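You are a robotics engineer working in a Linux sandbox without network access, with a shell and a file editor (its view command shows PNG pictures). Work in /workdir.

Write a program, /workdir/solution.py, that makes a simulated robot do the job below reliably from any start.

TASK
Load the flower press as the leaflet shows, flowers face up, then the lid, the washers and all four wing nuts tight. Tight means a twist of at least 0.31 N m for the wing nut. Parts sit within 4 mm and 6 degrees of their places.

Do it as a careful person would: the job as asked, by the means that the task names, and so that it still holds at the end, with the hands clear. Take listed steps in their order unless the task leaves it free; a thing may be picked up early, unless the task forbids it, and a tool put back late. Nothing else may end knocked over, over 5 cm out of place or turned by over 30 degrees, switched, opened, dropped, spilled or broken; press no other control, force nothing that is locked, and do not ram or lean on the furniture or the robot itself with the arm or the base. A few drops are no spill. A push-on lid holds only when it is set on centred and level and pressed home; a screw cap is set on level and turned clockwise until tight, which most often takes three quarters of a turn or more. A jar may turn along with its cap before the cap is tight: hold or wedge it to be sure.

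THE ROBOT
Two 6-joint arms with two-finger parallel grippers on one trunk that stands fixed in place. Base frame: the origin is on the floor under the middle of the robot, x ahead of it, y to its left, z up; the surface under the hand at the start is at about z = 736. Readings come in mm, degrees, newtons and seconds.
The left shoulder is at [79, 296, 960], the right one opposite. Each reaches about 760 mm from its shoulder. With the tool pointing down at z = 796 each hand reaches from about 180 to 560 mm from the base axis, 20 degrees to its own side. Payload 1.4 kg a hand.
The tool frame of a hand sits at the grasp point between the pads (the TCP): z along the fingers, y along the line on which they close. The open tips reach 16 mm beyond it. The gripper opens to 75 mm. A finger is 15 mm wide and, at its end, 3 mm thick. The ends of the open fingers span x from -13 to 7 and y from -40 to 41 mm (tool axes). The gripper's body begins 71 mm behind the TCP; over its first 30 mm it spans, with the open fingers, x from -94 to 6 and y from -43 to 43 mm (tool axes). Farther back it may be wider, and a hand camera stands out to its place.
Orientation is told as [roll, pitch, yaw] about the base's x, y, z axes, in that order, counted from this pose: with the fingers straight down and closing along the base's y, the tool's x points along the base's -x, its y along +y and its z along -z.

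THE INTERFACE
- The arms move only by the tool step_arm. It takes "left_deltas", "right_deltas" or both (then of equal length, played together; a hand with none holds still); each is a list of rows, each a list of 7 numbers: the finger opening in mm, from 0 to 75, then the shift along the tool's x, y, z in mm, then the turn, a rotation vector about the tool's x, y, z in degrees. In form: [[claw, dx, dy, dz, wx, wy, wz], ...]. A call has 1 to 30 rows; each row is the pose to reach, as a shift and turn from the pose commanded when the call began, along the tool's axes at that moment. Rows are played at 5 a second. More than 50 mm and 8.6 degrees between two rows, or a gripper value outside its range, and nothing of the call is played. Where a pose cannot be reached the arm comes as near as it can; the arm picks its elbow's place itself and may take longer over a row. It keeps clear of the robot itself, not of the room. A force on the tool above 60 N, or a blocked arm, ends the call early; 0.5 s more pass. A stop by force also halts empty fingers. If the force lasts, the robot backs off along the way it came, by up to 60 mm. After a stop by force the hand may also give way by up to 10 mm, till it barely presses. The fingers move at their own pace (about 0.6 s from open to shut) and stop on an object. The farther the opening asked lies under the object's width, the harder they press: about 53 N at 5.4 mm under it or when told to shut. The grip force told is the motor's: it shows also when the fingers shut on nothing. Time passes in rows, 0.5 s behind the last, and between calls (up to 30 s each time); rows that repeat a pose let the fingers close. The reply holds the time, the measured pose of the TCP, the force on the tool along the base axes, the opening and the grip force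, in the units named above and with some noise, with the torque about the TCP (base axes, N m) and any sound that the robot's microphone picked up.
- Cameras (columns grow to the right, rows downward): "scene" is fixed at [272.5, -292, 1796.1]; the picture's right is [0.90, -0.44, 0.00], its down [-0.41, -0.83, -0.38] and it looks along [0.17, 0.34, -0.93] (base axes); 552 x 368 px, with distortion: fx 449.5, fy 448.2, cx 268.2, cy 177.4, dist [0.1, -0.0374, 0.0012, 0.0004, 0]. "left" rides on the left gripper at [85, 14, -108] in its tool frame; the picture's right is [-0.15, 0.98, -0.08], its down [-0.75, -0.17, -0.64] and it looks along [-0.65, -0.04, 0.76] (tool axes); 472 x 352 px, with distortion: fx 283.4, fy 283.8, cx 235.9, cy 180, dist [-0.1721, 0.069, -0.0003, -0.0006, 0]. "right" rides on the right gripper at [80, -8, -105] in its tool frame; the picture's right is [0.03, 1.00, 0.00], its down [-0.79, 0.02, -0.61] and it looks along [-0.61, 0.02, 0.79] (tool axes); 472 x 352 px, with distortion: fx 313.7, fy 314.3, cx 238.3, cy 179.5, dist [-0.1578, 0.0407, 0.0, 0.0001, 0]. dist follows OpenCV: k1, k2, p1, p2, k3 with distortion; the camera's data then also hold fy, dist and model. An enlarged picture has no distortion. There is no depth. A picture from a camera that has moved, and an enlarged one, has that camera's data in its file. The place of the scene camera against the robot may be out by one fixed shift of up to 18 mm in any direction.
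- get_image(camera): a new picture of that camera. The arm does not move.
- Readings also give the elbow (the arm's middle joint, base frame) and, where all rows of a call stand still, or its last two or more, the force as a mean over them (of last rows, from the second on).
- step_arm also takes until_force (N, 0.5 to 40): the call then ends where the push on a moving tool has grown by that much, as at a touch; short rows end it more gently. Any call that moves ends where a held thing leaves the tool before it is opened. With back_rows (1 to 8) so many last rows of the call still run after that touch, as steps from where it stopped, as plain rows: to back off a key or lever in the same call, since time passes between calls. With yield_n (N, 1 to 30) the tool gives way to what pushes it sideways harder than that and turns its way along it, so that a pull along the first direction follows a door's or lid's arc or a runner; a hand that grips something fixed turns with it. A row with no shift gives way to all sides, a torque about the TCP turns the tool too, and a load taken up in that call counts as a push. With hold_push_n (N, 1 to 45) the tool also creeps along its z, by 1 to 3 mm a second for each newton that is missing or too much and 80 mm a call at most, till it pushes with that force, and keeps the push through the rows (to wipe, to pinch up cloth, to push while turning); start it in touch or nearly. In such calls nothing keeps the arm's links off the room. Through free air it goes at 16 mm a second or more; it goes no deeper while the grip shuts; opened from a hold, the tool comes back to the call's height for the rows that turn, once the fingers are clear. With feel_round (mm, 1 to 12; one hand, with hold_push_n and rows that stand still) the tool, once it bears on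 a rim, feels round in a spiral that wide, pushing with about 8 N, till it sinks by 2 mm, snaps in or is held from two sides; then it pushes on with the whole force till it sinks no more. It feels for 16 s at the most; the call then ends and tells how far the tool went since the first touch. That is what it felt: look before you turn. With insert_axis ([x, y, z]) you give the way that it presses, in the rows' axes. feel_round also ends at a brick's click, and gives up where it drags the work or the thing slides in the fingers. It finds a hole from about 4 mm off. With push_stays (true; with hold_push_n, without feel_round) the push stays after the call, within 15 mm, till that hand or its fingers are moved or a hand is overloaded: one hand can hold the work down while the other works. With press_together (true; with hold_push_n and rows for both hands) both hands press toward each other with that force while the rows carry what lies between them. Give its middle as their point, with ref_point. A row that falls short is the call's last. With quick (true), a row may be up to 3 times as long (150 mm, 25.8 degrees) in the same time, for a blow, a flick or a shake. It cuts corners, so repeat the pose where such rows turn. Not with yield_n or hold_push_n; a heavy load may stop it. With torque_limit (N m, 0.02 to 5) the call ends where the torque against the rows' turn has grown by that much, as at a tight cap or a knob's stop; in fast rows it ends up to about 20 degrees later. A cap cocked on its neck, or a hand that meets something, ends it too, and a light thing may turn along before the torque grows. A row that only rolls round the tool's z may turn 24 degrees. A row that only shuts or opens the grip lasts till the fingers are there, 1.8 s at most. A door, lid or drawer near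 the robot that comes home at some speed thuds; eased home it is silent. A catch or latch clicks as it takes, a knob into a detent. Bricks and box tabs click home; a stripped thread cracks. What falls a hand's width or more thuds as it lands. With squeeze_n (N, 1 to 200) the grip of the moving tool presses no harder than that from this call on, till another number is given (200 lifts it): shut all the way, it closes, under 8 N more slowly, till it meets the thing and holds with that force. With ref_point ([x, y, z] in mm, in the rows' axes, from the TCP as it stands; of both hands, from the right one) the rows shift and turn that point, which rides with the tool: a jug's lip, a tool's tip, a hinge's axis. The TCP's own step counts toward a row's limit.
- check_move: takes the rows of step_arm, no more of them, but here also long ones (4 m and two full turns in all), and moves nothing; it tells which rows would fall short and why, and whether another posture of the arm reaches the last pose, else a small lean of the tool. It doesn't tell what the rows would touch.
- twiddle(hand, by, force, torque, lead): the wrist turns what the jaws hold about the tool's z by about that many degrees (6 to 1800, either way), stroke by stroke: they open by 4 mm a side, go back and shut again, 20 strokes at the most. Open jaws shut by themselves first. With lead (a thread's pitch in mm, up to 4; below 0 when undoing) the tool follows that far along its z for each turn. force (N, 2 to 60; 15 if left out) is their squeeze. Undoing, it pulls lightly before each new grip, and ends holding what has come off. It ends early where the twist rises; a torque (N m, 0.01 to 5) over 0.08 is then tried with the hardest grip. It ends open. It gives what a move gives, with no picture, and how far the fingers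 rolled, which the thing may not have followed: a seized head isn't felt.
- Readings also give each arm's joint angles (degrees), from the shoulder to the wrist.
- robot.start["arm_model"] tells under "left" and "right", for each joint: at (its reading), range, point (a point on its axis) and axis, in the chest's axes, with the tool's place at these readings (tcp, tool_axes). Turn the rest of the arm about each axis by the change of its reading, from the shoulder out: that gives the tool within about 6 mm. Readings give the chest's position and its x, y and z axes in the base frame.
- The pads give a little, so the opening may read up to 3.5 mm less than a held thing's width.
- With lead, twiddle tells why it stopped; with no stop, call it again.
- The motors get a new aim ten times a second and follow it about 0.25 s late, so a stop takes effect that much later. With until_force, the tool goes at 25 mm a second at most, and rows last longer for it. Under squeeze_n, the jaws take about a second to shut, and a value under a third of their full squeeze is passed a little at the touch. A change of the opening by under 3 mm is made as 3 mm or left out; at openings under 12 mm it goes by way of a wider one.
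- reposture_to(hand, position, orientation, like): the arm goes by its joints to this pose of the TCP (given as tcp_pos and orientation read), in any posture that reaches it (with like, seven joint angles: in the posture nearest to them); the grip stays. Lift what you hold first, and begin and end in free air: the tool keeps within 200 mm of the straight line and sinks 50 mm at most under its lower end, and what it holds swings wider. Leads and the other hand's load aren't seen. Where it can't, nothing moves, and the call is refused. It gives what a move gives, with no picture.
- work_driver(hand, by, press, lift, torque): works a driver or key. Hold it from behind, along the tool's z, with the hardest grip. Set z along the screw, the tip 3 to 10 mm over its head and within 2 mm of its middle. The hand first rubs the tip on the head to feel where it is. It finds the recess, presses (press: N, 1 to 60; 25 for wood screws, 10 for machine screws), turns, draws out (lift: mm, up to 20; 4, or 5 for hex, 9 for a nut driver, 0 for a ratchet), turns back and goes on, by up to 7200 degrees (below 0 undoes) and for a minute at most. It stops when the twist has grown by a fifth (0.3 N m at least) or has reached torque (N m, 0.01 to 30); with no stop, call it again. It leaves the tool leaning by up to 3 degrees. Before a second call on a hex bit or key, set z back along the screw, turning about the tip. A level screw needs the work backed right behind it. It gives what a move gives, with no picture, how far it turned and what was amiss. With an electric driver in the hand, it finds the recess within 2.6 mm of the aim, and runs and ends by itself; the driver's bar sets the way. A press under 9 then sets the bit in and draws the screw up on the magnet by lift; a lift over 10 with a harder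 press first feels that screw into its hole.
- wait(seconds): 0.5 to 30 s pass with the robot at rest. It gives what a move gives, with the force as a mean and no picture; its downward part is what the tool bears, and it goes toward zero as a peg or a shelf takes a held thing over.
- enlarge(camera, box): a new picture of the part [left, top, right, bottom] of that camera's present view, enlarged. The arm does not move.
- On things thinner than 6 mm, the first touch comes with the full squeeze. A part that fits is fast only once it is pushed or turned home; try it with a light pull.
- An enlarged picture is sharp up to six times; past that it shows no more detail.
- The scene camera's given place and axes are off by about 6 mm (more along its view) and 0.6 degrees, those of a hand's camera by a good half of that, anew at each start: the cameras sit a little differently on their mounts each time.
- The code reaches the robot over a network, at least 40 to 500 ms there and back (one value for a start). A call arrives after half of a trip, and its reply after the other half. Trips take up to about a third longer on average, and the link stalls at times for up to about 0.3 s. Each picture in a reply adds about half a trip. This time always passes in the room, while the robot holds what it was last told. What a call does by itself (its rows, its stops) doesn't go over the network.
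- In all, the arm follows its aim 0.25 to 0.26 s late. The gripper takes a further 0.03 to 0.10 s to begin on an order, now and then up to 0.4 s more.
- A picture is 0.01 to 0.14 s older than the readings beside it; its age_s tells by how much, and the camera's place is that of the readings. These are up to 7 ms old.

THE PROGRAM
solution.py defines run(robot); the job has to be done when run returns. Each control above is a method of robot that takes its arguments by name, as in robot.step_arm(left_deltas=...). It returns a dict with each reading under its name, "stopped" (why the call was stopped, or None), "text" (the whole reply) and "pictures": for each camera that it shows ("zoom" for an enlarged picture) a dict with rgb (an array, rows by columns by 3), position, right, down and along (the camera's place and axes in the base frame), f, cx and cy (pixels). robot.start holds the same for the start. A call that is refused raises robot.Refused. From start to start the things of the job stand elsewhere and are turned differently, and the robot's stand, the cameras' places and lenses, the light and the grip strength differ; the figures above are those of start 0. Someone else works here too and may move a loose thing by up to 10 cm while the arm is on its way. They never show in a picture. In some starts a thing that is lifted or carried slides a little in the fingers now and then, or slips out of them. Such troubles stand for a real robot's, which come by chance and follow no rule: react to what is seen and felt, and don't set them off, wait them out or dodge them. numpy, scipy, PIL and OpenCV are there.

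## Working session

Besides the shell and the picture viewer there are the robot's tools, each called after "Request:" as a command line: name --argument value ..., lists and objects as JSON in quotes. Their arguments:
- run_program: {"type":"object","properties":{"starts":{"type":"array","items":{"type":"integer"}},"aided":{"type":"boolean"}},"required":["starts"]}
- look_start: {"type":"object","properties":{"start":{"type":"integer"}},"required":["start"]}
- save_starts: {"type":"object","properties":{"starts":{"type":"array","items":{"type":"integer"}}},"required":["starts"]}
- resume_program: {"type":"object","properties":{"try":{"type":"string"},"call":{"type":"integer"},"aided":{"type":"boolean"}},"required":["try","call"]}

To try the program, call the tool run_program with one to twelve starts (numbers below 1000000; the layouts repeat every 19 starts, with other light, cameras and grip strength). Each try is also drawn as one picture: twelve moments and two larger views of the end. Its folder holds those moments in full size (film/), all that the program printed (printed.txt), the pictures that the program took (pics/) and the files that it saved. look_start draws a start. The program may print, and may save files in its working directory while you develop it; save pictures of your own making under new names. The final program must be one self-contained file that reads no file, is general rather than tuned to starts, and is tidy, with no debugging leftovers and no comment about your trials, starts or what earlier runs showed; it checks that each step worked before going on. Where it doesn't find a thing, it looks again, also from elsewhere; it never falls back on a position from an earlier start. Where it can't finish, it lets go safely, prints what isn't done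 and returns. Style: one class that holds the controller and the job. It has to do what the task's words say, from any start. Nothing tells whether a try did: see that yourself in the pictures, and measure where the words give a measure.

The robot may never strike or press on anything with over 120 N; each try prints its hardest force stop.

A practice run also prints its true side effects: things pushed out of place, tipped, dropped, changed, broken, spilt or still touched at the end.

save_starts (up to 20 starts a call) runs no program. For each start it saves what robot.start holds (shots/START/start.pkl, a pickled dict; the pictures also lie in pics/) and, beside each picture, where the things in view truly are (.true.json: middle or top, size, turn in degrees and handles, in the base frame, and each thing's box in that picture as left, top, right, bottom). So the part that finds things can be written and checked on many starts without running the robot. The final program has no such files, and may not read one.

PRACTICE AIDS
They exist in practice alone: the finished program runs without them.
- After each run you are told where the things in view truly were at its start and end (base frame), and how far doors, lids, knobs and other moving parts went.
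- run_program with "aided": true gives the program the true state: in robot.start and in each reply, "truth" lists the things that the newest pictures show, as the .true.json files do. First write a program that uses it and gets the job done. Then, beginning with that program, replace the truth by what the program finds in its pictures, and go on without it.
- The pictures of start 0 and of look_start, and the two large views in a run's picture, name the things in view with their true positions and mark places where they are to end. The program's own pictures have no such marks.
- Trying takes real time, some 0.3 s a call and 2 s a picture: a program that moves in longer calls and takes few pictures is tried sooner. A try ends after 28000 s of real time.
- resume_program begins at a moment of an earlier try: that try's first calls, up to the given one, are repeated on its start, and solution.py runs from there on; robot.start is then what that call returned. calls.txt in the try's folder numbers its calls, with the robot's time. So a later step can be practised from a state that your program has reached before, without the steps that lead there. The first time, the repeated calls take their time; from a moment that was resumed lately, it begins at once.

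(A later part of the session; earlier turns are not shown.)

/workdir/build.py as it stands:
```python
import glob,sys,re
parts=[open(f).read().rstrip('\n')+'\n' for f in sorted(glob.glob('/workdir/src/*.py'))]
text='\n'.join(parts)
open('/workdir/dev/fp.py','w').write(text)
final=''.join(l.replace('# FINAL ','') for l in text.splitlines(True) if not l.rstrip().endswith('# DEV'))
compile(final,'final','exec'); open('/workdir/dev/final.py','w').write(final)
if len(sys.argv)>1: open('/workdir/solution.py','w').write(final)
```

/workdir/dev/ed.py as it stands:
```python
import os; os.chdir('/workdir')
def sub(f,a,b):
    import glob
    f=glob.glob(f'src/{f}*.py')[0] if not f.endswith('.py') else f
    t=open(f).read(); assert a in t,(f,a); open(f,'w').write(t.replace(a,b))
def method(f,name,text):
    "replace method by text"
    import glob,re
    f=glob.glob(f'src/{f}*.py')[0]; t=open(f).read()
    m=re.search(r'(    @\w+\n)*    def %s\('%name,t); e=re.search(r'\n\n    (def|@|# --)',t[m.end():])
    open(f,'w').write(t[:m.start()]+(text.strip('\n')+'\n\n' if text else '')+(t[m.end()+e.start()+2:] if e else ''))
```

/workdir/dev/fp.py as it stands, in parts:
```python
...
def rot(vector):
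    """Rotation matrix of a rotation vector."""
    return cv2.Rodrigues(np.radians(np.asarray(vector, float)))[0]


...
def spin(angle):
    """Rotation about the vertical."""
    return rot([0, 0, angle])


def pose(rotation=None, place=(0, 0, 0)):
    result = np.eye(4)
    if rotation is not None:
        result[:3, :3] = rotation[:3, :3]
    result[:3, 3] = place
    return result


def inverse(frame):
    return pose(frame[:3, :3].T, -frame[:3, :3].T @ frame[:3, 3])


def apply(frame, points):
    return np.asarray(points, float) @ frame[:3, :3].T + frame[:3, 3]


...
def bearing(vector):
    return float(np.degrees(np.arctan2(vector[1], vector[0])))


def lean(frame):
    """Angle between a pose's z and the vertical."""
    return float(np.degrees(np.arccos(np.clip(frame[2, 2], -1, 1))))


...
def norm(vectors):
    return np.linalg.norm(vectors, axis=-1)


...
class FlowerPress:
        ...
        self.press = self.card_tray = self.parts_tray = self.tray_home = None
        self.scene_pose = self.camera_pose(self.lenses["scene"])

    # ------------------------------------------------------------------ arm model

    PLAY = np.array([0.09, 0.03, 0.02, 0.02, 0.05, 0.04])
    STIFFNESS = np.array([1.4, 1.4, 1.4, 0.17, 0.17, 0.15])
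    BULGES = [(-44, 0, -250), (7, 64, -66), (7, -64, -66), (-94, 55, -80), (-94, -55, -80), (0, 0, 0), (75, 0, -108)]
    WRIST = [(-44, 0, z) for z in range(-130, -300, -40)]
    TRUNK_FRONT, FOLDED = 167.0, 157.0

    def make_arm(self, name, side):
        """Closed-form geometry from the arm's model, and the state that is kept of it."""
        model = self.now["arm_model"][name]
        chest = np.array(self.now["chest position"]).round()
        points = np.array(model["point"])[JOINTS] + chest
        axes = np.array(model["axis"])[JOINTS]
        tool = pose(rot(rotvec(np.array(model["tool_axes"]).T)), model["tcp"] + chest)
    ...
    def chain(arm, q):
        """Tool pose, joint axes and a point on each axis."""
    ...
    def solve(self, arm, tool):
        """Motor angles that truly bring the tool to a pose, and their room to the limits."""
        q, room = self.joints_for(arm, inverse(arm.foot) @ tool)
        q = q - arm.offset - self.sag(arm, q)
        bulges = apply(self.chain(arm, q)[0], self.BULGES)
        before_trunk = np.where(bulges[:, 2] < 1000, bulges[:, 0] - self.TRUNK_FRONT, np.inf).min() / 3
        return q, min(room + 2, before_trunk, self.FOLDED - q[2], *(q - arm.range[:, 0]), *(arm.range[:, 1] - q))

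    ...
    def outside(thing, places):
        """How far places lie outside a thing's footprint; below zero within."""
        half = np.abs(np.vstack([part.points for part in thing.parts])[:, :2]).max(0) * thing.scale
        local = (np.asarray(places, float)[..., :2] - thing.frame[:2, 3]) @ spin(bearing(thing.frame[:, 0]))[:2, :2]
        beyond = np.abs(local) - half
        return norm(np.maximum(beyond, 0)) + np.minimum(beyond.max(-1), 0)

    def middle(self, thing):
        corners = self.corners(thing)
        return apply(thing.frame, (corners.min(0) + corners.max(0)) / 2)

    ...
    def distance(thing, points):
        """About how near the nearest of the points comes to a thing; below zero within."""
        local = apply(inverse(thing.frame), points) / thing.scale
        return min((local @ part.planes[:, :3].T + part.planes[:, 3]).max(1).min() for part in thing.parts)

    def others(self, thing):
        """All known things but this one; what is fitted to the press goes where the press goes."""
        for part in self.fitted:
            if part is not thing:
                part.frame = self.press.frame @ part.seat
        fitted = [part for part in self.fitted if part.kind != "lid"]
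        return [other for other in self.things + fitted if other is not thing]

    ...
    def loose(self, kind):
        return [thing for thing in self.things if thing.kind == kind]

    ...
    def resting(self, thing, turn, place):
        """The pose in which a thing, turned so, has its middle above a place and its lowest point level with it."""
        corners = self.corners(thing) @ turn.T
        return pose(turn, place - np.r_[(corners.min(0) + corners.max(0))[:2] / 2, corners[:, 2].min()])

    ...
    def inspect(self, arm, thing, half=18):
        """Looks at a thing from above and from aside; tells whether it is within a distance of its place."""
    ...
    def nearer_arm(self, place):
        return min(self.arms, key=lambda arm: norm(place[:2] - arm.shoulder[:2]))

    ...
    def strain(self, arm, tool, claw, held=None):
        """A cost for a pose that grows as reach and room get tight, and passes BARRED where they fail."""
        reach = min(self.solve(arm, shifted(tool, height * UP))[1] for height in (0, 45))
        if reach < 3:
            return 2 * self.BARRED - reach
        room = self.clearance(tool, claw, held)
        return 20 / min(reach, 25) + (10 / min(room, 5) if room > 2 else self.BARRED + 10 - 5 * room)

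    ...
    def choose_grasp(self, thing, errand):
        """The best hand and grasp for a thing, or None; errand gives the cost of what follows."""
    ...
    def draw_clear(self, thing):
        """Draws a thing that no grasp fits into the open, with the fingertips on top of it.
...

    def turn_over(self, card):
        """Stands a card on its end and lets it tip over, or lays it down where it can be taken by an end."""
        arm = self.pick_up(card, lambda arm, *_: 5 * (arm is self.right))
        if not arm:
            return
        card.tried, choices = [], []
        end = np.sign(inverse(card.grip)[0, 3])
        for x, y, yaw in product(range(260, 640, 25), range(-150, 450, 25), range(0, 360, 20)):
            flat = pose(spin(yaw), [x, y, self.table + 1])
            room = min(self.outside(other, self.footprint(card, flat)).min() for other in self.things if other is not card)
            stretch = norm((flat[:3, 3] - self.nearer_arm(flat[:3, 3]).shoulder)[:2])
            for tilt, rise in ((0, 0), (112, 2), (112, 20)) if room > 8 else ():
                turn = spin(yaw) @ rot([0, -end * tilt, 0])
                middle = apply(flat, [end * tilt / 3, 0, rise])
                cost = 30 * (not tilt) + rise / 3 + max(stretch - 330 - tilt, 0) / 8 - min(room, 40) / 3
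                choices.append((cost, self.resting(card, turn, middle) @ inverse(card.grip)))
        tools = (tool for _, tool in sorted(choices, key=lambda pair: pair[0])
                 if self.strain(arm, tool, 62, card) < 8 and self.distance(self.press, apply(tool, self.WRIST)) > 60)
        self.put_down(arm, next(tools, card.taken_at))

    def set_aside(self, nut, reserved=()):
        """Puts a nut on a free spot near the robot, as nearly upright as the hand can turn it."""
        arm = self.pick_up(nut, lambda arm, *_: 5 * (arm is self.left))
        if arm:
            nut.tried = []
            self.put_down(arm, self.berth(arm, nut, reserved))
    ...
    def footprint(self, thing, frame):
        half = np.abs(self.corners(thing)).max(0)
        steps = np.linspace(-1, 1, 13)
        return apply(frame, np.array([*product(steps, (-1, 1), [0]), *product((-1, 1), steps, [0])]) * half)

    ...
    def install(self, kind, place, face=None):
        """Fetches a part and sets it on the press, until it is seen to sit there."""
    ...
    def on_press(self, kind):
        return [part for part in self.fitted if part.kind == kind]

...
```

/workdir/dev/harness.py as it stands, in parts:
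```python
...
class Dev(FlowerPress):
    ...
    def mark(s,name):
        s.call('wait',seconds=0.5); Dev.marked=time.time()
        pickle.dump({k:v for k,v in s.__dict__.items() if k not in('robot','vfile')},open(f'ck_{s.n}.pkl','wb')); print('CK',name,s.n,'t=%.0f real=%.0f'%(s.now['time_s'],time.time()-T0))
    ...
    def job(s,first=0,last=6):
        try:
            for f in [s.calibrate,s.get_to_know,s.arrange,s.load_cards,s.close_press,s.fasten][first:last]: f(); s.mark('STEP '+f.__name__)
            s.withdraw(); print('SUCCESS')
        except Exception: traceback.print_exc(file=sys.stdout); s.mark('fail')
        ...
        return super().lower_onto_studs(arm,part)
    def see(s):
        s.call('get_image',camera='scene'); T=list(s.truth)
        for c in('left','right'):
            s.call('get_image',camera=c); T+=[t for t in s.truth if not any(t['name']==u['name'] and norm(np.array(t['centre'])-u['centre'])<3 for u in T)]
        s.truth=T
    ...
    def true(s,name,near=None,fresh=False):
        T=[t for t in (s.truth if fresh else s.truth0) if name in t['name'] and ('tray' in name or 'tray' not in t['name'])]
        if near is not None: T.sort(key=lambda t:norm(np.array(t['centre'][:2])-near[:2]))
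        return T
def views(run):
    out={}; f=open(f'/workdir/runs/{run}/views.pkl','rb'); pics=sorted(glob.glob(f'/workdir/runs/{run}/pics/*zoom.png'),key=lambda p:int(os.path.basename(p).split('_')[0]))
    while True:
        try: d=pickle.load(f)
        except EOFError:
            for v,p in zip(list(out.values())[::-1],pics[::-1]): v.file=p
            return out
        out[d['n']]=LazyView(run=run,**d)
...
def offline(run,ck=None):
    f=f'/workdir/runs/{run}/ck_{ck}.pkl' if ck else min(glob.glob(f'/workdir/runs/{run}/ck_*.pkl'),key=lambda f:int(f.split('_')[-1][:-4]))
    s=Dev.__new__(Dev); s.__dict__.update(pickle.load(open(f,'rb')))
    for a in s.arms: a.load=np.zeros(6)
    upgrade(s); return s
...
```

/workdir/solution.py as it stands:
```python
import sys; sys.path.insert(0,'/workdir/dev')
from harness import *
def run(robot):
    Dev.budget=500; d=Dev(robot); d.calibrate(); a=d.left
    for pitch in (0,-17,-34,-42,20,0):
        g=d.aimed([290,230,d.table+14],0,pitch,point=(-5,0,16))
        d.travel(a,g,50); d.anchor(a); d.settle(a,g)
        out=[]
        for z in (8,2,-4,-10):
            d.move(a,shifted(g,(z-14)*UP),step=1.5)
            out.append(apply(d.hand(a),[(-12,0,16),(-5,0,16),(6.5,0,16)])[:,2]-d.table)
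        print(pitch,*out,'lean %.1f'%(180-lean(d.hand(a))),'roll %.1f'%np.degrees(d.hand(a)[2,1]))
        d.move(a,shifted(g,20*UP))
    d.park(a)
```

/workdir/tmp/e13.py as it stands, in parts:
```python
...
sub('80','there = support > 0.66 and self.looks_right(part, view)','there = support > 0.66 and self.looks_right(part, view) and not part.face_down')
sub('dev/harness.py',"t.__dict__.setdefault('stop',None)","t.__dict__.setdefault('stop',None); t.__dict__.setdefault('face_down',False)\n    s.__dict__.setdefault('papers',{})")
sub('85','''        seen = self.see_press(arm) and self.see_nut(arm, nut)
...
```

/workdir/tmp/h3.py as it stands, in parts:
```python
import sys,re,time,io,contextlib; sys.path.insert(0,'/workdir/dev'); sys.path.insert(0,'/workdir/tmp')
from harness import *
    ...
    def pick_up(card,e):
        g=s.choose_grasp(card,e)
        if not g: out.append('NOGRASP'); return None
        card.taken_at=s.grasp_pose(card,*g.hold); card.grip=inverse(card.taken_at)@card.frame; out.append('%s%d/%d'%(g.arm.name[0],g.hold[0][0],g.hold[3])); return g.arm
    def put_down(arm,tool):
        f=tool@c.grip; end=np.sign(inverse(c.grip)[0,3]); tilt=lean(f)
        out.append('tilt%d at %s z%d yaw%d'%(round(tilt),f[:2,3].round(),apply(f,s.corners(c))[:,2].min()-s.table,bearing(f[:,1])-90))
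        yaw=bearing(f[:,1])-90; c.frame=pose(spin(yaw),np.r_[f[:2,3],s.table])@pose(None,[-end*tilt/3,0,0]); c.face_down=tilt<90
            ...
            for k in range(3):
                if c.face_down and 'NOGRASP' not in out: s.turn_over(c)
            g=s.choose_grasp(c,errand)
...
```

```bash
cd /workdir && cat > tmp/e15.py <<'E'
import sys,re; sys.path.insert(0,'/workdir/dev')
from ed import *
sub('10','''    WRIST = [(-44, 0, z) for z in range(-130, -300, -40)]
''','')
method('60','turn_over','''
    def turn_over(self, card):
        """Stands a card on its end and lets it tip over, or else lays it where it can be taken by an end."""
        def feasible(tool):
            wrist = self.chain(arm, self.solve(arm, tool)[0])[2][3:5]
            wrist = np.vstack([wrist, np.linspace(wrist[1], apply(tool, [-44, 0, -130]), 4)])
            return self.strain(arm, tool, 62, card) < 8 and self.distance(self.press, wrist) > 65

        arm = self.pick_up(card, lambda arm, *_: 5 * (arm is self.right))
        if not arm:
            return
        card.tried, choices = [], []
        end = np.sign(inverse(card.grip)[0, 3])
        for x, y, yaw in product(range(260, 600, 25), range(-200, 450, 25), range(0, 360, 20)):
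            flat = pose(spin(yaw), [x, y, self.table + 1])
            edge = self.footprint(card, flat)
            room = min(edge[:, 0].min() - 210, *(self.outside(other, edge).min() for other in self.others(card)))
            stretch = norm((flat[:3, 3] - self.nearer_arm(flat[:3, 3]).shoulder)[:2])
            for tilt, rise in ((0, 0), (112, 2), (112, 20)) if room > 8 else ():
                stance = self.resting(card, spin(yaw) @ rot([0, -end * tilt, 0]), apply(flat, [end * tilt / 3, 0, rise]))
                cost = 30 * (not tilt) + rise / 3 + max(stretch - 330 - tilt, 0) / 8 - min(room, 40) / 3
                choices.append((cost + 8 * (x < 300 and abs(y) < 120), stance @ inverse(card.grip)))
        tools = (tool for _, tool in sorted(choices, key=lambda pair: pair[0]))
        self.put_down(arm, next(filter(feasible, tools), card.taken_at))
''')
E
python3 tmp/e15.py && python3 build.py && (python3 tmp/h3.py 0 > tmp/h3a.txt & python3 tmp/h3.py 1 > tmp/h3b.txt; wait); cat tmp/h3a.txt tmp/h3b.txt | sed 's/ yaw[-0-9]*//g; s/ at//g' | cut -c6-130
```

```text
24 l48/-32 tilt112 [ 330. -234.] z3 | ('right', 5) 4s
24 l0/5 tilt0 [ 310. -150.] z1 r-48/-32 tilt112 [ 292. -162.] z3 | ('right', 5) 9s
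30 l-48/-32 tilt112 [417. 112.] z3 | ('left', 5) 4s
30 l48/-32 tilt112 [447. 188.] z3 | ('left', 5) 4s
32 l48/-24 tilt112 [492.  37.] z21 | ('left', 5) 3s
32 l48/-16 tilt0 [260. 125.] z1 l48/-16 tilt0 [260. 125.] z1 l48/-16 tilt0 [260. 125.] z1 | ('left', 5) 13s
34 l48/-32 tilt112 [499. 125.] z3 | ('left', 5) 4s
34 l48/-32 tilt112 [499. 125.] z3 | ('left', 5) 3s
36 l48/-32 tilt112 [522.  62.] z3 | ('left', 5) 3s
36 l0/-10 tilt0 [310. 125.] z1 l-48/-24 tilt112 [ 265. -234.] z21 | ('right', 5) 8s
38 l-48/-32 tilt112 [ 278. -239.] z3 | ('right', 5) 4s
38 l0/-10 tilt0 [285. 150.] z1 l48/-32 tilt112 [ 330. -234.] z3 | ('right', 5) 8s
40 l48/-32 tilt112 [490.  75.] z3 | ('left', 5) 3s
40 l0/5 tilt0 [335. 150.] z1 l-48/-24 tilt112 [547. 138.] z3 | ('left', 5) 8s
43 l48/-32 tilt112 [ 330. -234.] z3 | ('right', 5) 4s
43 l0/5 tilt0 [ 310. -150.] z1 r-48/-32 tilt112 [ 292. -162.] z3 | ('right', 5) 8s
46 l48/-32 tilt112 [ 278. -239.] z3 | ('right', 5) 3s
46 l-48/-16 tilt112 [ 328. -239.] z21 | ('right', 5) 4s
48 l48/-16 tilt112 [592.  11.] z21 | None 4s
48 l0/-10 tilt0 [ 310. -200.] z1 r48/-24 tilt112 [547.  62.] z3 | ('left', 5) 8s
51 l48/-24 tilt112 [547. 113.] z21 | ('left', 5) 4s
51 r0/20 tilt0 [285. 125.] z1 l0/5 tilt0 [285. 150.] z1 l48/-24 tilt112 [547. 113.] z21 | ('left', 5) 11s
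23 l-48/-32 tilt112 [ 267. -239.] z3 | ('right', 5) 3s
23 l0/5 tilt0 [ 260. -150.] z1 r-48/-32 tilt112 [267. 389.] z3 | ('left', 5) 7s
26 l-48/-24 tilt112 [478. -64.] z3 | ('right', 5) 4s
26 l0/5 tilt0 [ 310. -150.] z1 r48/-24 tilt112 [505.  34.] z3 | ('left', 5) 8s
31 l48/-32 tilt112 [480. 116.] z3 | ('left', 5) 3s
31 NOGRASP | None 0s
33 l48/-32 tilt112 [ 330. -234.] z3 | ('right', 5) 4s
33 r0/5 tilt0 [ 285. -200.] z1 r-48/-32 tilt112 [ 292. -161.] z3 | ('right', 5) 9s
35 l48/-32 tilt112 [ 278. -239.] z3 | ('right', 5) 3s
35 r0/5 tilt0 [ 285. -200.] z1 r-48/-32 tilt112 [ 292. -161.] z3 | ('right', 5) 8s
37 l-48/-32 tilt112 [ 278. -239.] z3 | ('right', 5) 3s
37 r0/20 tilt0 [ 285. -200.] z1 r-48/-32 tilt112 [ 292. -161.] z3 | ('right', 5) 8s
39 l48/-32 tilt112 [ 330. -234.] z3 | ('right', 5) 3s
39 r0/5 tilt0 [ 285. -200.] z1 r-48/-32 tilt112 [ 292. -162.] z3 | ('right', 5) 8s
41 l-48/-24 tilt112 [ 278. -239.] z21 | ('right', 5) 4s
41 l0/5 tilt0 [ 310. -150.] z1 r-48/-32 tilt112 [ 292. -161.] z3 | ('right', 5) 8s
44 l48/-32 tilt112 [522.  62.] z3 | ('left', 5) 3s
44 l-48/-16 tilt0 [310.  75.] z1 l-48/-16 tilt0 [310.  75.] z1 l-48/-16 tilt0 [310.  75.] z1 | ('left', -16) 14s
47 l-48/-32 tilt112 [499. 125.] z3 | ('left', 5) 4s
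47 l0/-10 tilt0 [335. 125.] z1 l-48/-16 tilt0 [335. 125.] z1 l-48/-16 tilt0 [335. 125.] z1 | ('left', 5) 14s
50 l48/-32 tilt112 [480. 116.] z3 | ('left', 5) 3s
50 r0/20 tilt0 [310. 200.] z1 l48/-24 tilt112 [492. 111.] z3 | ('left', 5) 8s
55 l48/-32 tilt112 [499. 125.] z3 | ('left', 5) 3s
55 l48/-32 tilt112 [499. 125.] z3 | ('left', 5) 3s
```

```bash
cd /workdir && cat > tmp/e16.py <<'E'
import sys,re; sys.path.insert(0,'/workdir/dev')
from ed import *
sub('60','''norm((flat[:3, 3] - self.nearer_arm(flat[:3, 3]).shoulder)[:2])''','''norm((flat[:3, 3] - arm.shoulder)[:2])''')
sub('60','((0, 0), (112, 2), (112, 20)) if','((0, 0), (112, 2), (112, 20), (112, 40)) if')
sub('60','rise / 3 + max(stretch - 330 - tilt, 0) / 8','rise / 4 + max(stretch - 330 - tilt, 0) / 6')
sub('60','cost = 30 * (not tilt)','cost = 40 * (not tilt)')
E
python3 tmp/e16.py && python3 build.py && (python3 tmp/h3.py 0 > tmp/h3a.txt & python3 tmp/h3.py 1 > tmp/h3b.txt; wait); cat tmp/h3a.txt tmp/h3b.txt | sed 's/ yaw[-0-9]*//g; s/ at//g; s/tilt//g; s/ [0-9]*s$//' | cut -c6-130 | paste - - | cut -c1-200
```

```text
24 l48/-32 112 [499. 125.] z3 | ('left', 5)	24 l0/5 0 [335. 125.] z1 l-48/-16 112 [572.  63.] z41 | ('left', 20)
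30 l-48/-32 112 [417. 112.] z3 | ('left', 5)	30 l48/-32 112 [447. 188.] z3 | ('left', 5)
32 l48/-24 112 [492.  37.] z21 | ('left', 5)	32 l48/-16 112 [597.  88.] z41 | ('left', 20)
34 l48/-32 112 [499. 125.] z3 | ('left', 5)	34 l48/-32 112 [499. 125.] z3 | ('left', 5)
36 l48/-32 112 [522.  62.] z3 | ('left', 5)	36 l0/-10 0 [310. 125.] z1 l-48/-24 112 [499. 100.] z41 | ('left', 5)
38 l-48/-32 112 [490. 100.] z3 | ('left', 5)	38 l0/-10 0 [285. 150.] z1 l48/-32 112 [499. 125.] z3 | ('left', 5)
40 l48/-32 112 [490.  75.] z3 | ('left', 5)	40 l0/5 0 [335. 150.] z1 l-48/-24 112 [547. 138.] z3 | ('left', 5)
43 l48/-32 112 [490.  50.] z3 | ('left', 5)	43 l0/5 0 [260. 175.] z1 l0/5 0 [260. 175.] z1 l0/5 0 [260. 175.] z1 | ('left', 5)
46 l48/-32 112 [499. 100.] z3 | ('left', 5)	46 l-48/-16 112 [567.  11.] z21 | None
48 l48/-16 112 [592.  11.] z21 | None	48 l0/-10 0 [310. 125.] z1 l0/5 0 [310. 125.] z1 l0/5 0 [310. 125.] z1 | ('right', 5)
51 l48/-24 112 [547. 113.] z21 | ('left', 5)	51 r0/20 0 [ 260. -175.] z1 r-48/-24 112 [253. 163.] z41 | ('right', 5)
23 l-48/-32 112 [522.  62.] z3 | ('left', 5)	23 l0/5 0 [260. 350.] z1 l48/-32 112 [522.  62.] z3 | ('left', 5)
26 l-48/-24 112 [478. -39.] z3 | ('left', 5)	26 l0/5 0 [485.  25.] z1 l48/-24 112 [478. -39.] z3 | ('left', 5)
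31 l48/-32 112 [480. 116.] z3 | ('left', 5)	31 NOGRASP | None
33 l48/-32 112 [497.  62.] z3 | ('left', 5)	33 r0/5 0 [ 285. -200.] z1 r-48/-32 112 [ 292. -161.] z3 | ('right', 5)
35 l48/-32 112 [490. 125.] z3 | ('left', 5)	35 r0/5 0 [ 285. -200.] z1 r-48/-32 112 [ 292. -161.] z3 | ('right', 5)
37 l-48/-32 112 [524. 175.] z3 | ('left', 5)	37 r0/20 0 [ 285. -200.] z1 r-48/-32 112 [ 292. -161.] z3 | ('right', 5)
39 l48/-32 112 [474. 100.] z3 | ('left', 5)	39 r0/5 0 [ 285. -200.] z1 r-48/-32 112 [ 292. -162.] z3 | ('right', 5)
41 l-48/-24 112 [522. 138.] z21 | ('left', 5)	41 l0/5 0 [335. 125.] z1 l-48/-16 112 [572.  63.] z41 | ('left', 20)
44 l48/-32 112 [522.  62.] z3 | ('left', 5)	44 l-48/-16 112 [597.  88.] z41 | ('left', 20)
47 l-48/-32 112 [499. 125.] z3 | ('left', 5)	47 l0/-10 0 [335. 125.] z1 l-48/-16 112 [572.  63.] z41 | ('left', 20)
50 l48/-32 112 [480. 116.] z3 | ('left', 5)	50 r0/20 0 [ 335. -175.] z1 r-48/-16 112 [497. 137.] z21 | ('left', 5)
55 l48/-32 112 [499. 125.] z3 | ('left', 5)	55 l48/-32 112 [499. 125.] z3 | ('left', 5)
```

```bash
cd /workdir && cat > tmp/e17.py <<'E'
import sys,re; sys.path.insert(0,'/workdir/dev')
from ed import *
method('60','turn_over','''
    def turn_over(self, card):
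        """Stands a card on its end and lets it tip over, or else lays it where it can be taken by an end."""
        def feasible(tips, flat, tool):
            wrist = self.chain(arm, self.solve(arm, tool)[0])[2][3:5]
            wrist = np.vstack([wrist, np.linspace(wrist[1], apply(tool, [-44, 0, -130]), 4)])
            if self.strain(arm, tool, 62, card) > 8 or self.distance(self.press, wrist) < 65:
                return False
            card.frame, card.askew, card.face_down = flat, False, not tips
            then = self.choose_grasp(card, lambda *_: 0)
            return then and (tips or then.hold[0][0])

        arm = self.pick_up(card, lambda arm, *_: 5 * (arm is self.right))
        if not arm:
            return
        card.tried, choices = [], []
        end = np.sign(inverse(card.grip)[0, 3])
        for x, y, yaw in product(range(260, 600, 25), range(-200, 450, 25), range(0, 360, 20)):
            flat = pose(spin(yaw), [x, y, self.table])
            edge = self.footprint(card, flat)
            room = min(edge[:, 0].min() - 210, *(self.outside(other, edge).min() for other in self.others(card)))
            stretch = norm((flat[:3, 3] - arm.shoulder)[:2])
            for tilt, rise in ((0, 1), (112, 3), (112, 20), (112, 40)) if room > 8 else ():
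                stance = self.resting(card, spin(yaw) @ rot([0, -end * tilt, 0]), apply(flat, [end * tilt / 3, 0, rise]))
                cost = 40 * (not tilt) + rise / 4 + max(stretch - 330 - tilt, 0) / 6 - min(room, 40) / 3
                choices.append((cost + 8 * (x < 300 and abs(y) < 120), tilt > 0, flat, stance @ inverse(card.grip)))
        choices.sort(key=lambda choice: choice[0])
        self.put_down(arm, next((choice[3] for choice in choices if feasible(*choice[1:])), card.taken_at))
''')
E
python3 tmp/e17.py && python3 build.py && (python3 tmp/h3.py 0 > tmp/h3a.txt & python3 tmp/h3.py 1 > tmp/h3b.txt; wait); cat tmp/h3a.txt tmp/h3b.txt | sed 's/ yaw[-0-9]*//g; s/ at//g; s/tilt//g' | grep " 0 \|None" | cut -c6-130 | paste - - | cut -c1-200
cat > tmp/h4.py <<'E'
import sys,re,time,io,contextlib; sys.path.insert(0,'/workdir/dev'); sys.path.insert(0,'/workdir/tmp')
from harness import *
for run,ck,face,ns,at in (('034_start41',273,'spacer',(303,305),(343,0,830)),('034_start44',321,'daisy',(340,342),(298,22,830)),('034_start51',530,'fern',(555,557),(345,245,800))):
    V=views(run); s=offline(run,ck); c=[c for c in s.loose('card') if c.face==face][0]
    s.papers={'fern':np.array([-.04,.04]),'spacer':np.array([.18,-.19])} if face=='fern' else {}
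    c.frame=pose(s.press.frame,at); vs=iter([V[n] for n in ns]); s.peer=lambda *a:True; s.close_up=lambda *a:next(vs)
    t=time.time()
    with contextlib.redirect_stdout(io.StringIO()): ok=s.inspect(s.left,c,50)
    print(run,ok,s.middle(c),bearing(c.frame[:,0]),lean(c.frame),c.askew,c.face_down,time.time()-t)
    if not s.choose_grasp(c,lambda *a:0):
        s.travel=lambda *a:False; s.draw_clear(c); c.tried.append(None); s.draw_clear(c)
E
python3 tmp/h4.py
```

```text
24 l0/5 0 [335. 125.] z1 l-48/-16 112 [572.  63.] z40 | ('left', 20) 11s	36 l0/-10 0 [310. 125.] z1 l-48/-24 112 [499. 100.] z40 | ('left', 5) 8s
38 l0/-10 0 [285. 150.] z1 l48/-32 112 [499. 125.] z3 | ('left', 5) 9s	40 l0/5 0 [335. 150.] z1 l-48/-24 112 [547. 138.] z3 | ('left', 5) 8s
43 l0/5 0 [260. 225.] z1 l-48/-32 112 [490.  50.] z3 | ('left', 5) 9s	48 l0/-10 0 [285. 125.] z1 l-48/-16 112 [572. -12.] z40 | ('right', 20) 10s
51 r0/20 0 [ 260. -175.] z1 r-48/-24 112 [253. 163.] z40 | ('right', 5) 8s	23 l0/5 0 [260. 350.] z1 l48/-32 112 [522.  62.] z3 | ('left', 5) 8s
26 l0/5 0 [485.  25.] z1 l48/-24 112 [478. -39.] z3 | ('left', 5) 8s	31 NOGRASP | None 0s
33 r0/5 0 [ 285. -200.] z1 r-48/-32 112 [ 292. -161.] z3 | ('right', 5) 9s	35 r0/5 0 [ 285. -200.] z1 r-48/-32 112 [ 292. -161.] z3 | ('right', 5) 8s
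37 r0/20 0 [ 285. -200.] z1 r-48/-32 112 [ 292. -161.] z3 | ('right', 5) 8s	39 r0/5 0 [ 285. -200.] z1 r-48/-32 112 [ 292. -162.] z3 | ('right', 5) 8s
41 l0/5 0 [335. 125.] z1 l-48/-16 112 [572.  63.] z40 | ('left', 20) 9s	47 l0/-10 0 [335. 125.] z1 l-48/-16 112 [597.  88.] z40 | ('left', 20) 10s
50 r0/20 0 [ 335. -175.] z1 r-48/-16 112 [497. 137.] z20 | ('left', 5) 9s	
034_start41 True [346.8   -2.66 782.87] 49.53874528042675 39.57907755700835 True False 18.1406352519989
grasp card [346.8   -2.66 782.87] None
grasp card [352.76   8.1  763.58] ('left', [(0, 0, 1), 180, -13, 5, 0], 68, '5.3')
draw 8.6 [6.81 9.88 0.  ] (-120.00000000000001, 180.0)
grasp card [339.14 -11.66 763.58] ('right', [(0, 0, 1), 0, -13, 5, 0], 68, '4.3')
draw 9.2 [-6.81 -9.88 -0.  ] (29.999999999999996, 180.0)
034_start44 True [293.48  25.08 756.31] -123.90829284684543 22.78431909679284 True False 13.707687616348267
grasp card [293.48  25.08 756.31] ('left', [(0, 0, -0.4), 0, -26, 5, 0], 60, '9.9')
034_start51 True [339.54 200.06 752.85] -146.46279422881912 6.322491926344002 True True 10.132047653198242
grasp card [339.54 200.06 752.85] ('left', [(0, 0, -4.5), 180, -13, 5, 0], 68, '-1.7')
```

```bash
cd /workdir && python3 - <<'E'
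import sys; sys.path.insert(0,'/workdir/dev')
from ed import *
sub('dev/harness.py','''    def see(s):''','''    def install(s,kind,place,face=None):
        if ('flip',len(s.on_press('card'))) in s.faults and kind=='card':
            print('FAULT flip'); c=[c for c in s.loose('card') if c.face==face][0]; c.face_down=True; s.turn_over(c); print('FLIPPED',c.face_down,s.middle(c)); s.mark('flipped')
        super().install(kind,place,face)
    def see(s):''')
E
cat > solution.py <<'E'
import sys; sys.path.insert(0,'/workdir/dev')
from harness import *
FIRST=[('card',0,1,0,3,0),('card',0,1,0,65,0),('card',0,1,0,25,5),('card',0,1,3,0,0),('card',0,1,0,-3,3),('card',0,0.8,0,0,0),
 ('card',0,1,-3,2,0),('card',0,0.7,0,0,0),('card',0,1,0,45,10),('card',0,0.9,0,0,0),('card',0,1,60,10,10),('card',0,0.35,0,0,0)]
def run(robot):
    sys.stdout=open('log.txt','w',buffering=1); Dev.budget=3300; Dev.between=900; d=Dev(robot)
    b=d.true('base')[0]; k=[(547,99),(532,10),(502,67),(521,99),(514,19),(523,34),(527,5),(551,95),(528,14),(525,169),(511,89),(513,104)]
    i=int(np.argmin(norm(np.subtract(k,b['centre'][:2])))); rng=np.random.default_rng(i)
    def drop(n):
        if rng.random()<0.45: return ('card',n,round(rng.uniform(0.3,0.95),2),0,0,0)
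        w=rng.choice([0.15,1,1]); return ('card',n,1,*[int(x) for x in w*rng.normal([0,10,0],[20,30,15])])
    d.faults=[FIRST[i],('flip',1) if i%2 else drop(1),drop(2),drop(3) if i%2 else ('flip',3),drop(4),drop(5),drop(6)]; print('PLAN',i,d.faults); d.job(0,4)
E
```

```text
(no output)
```

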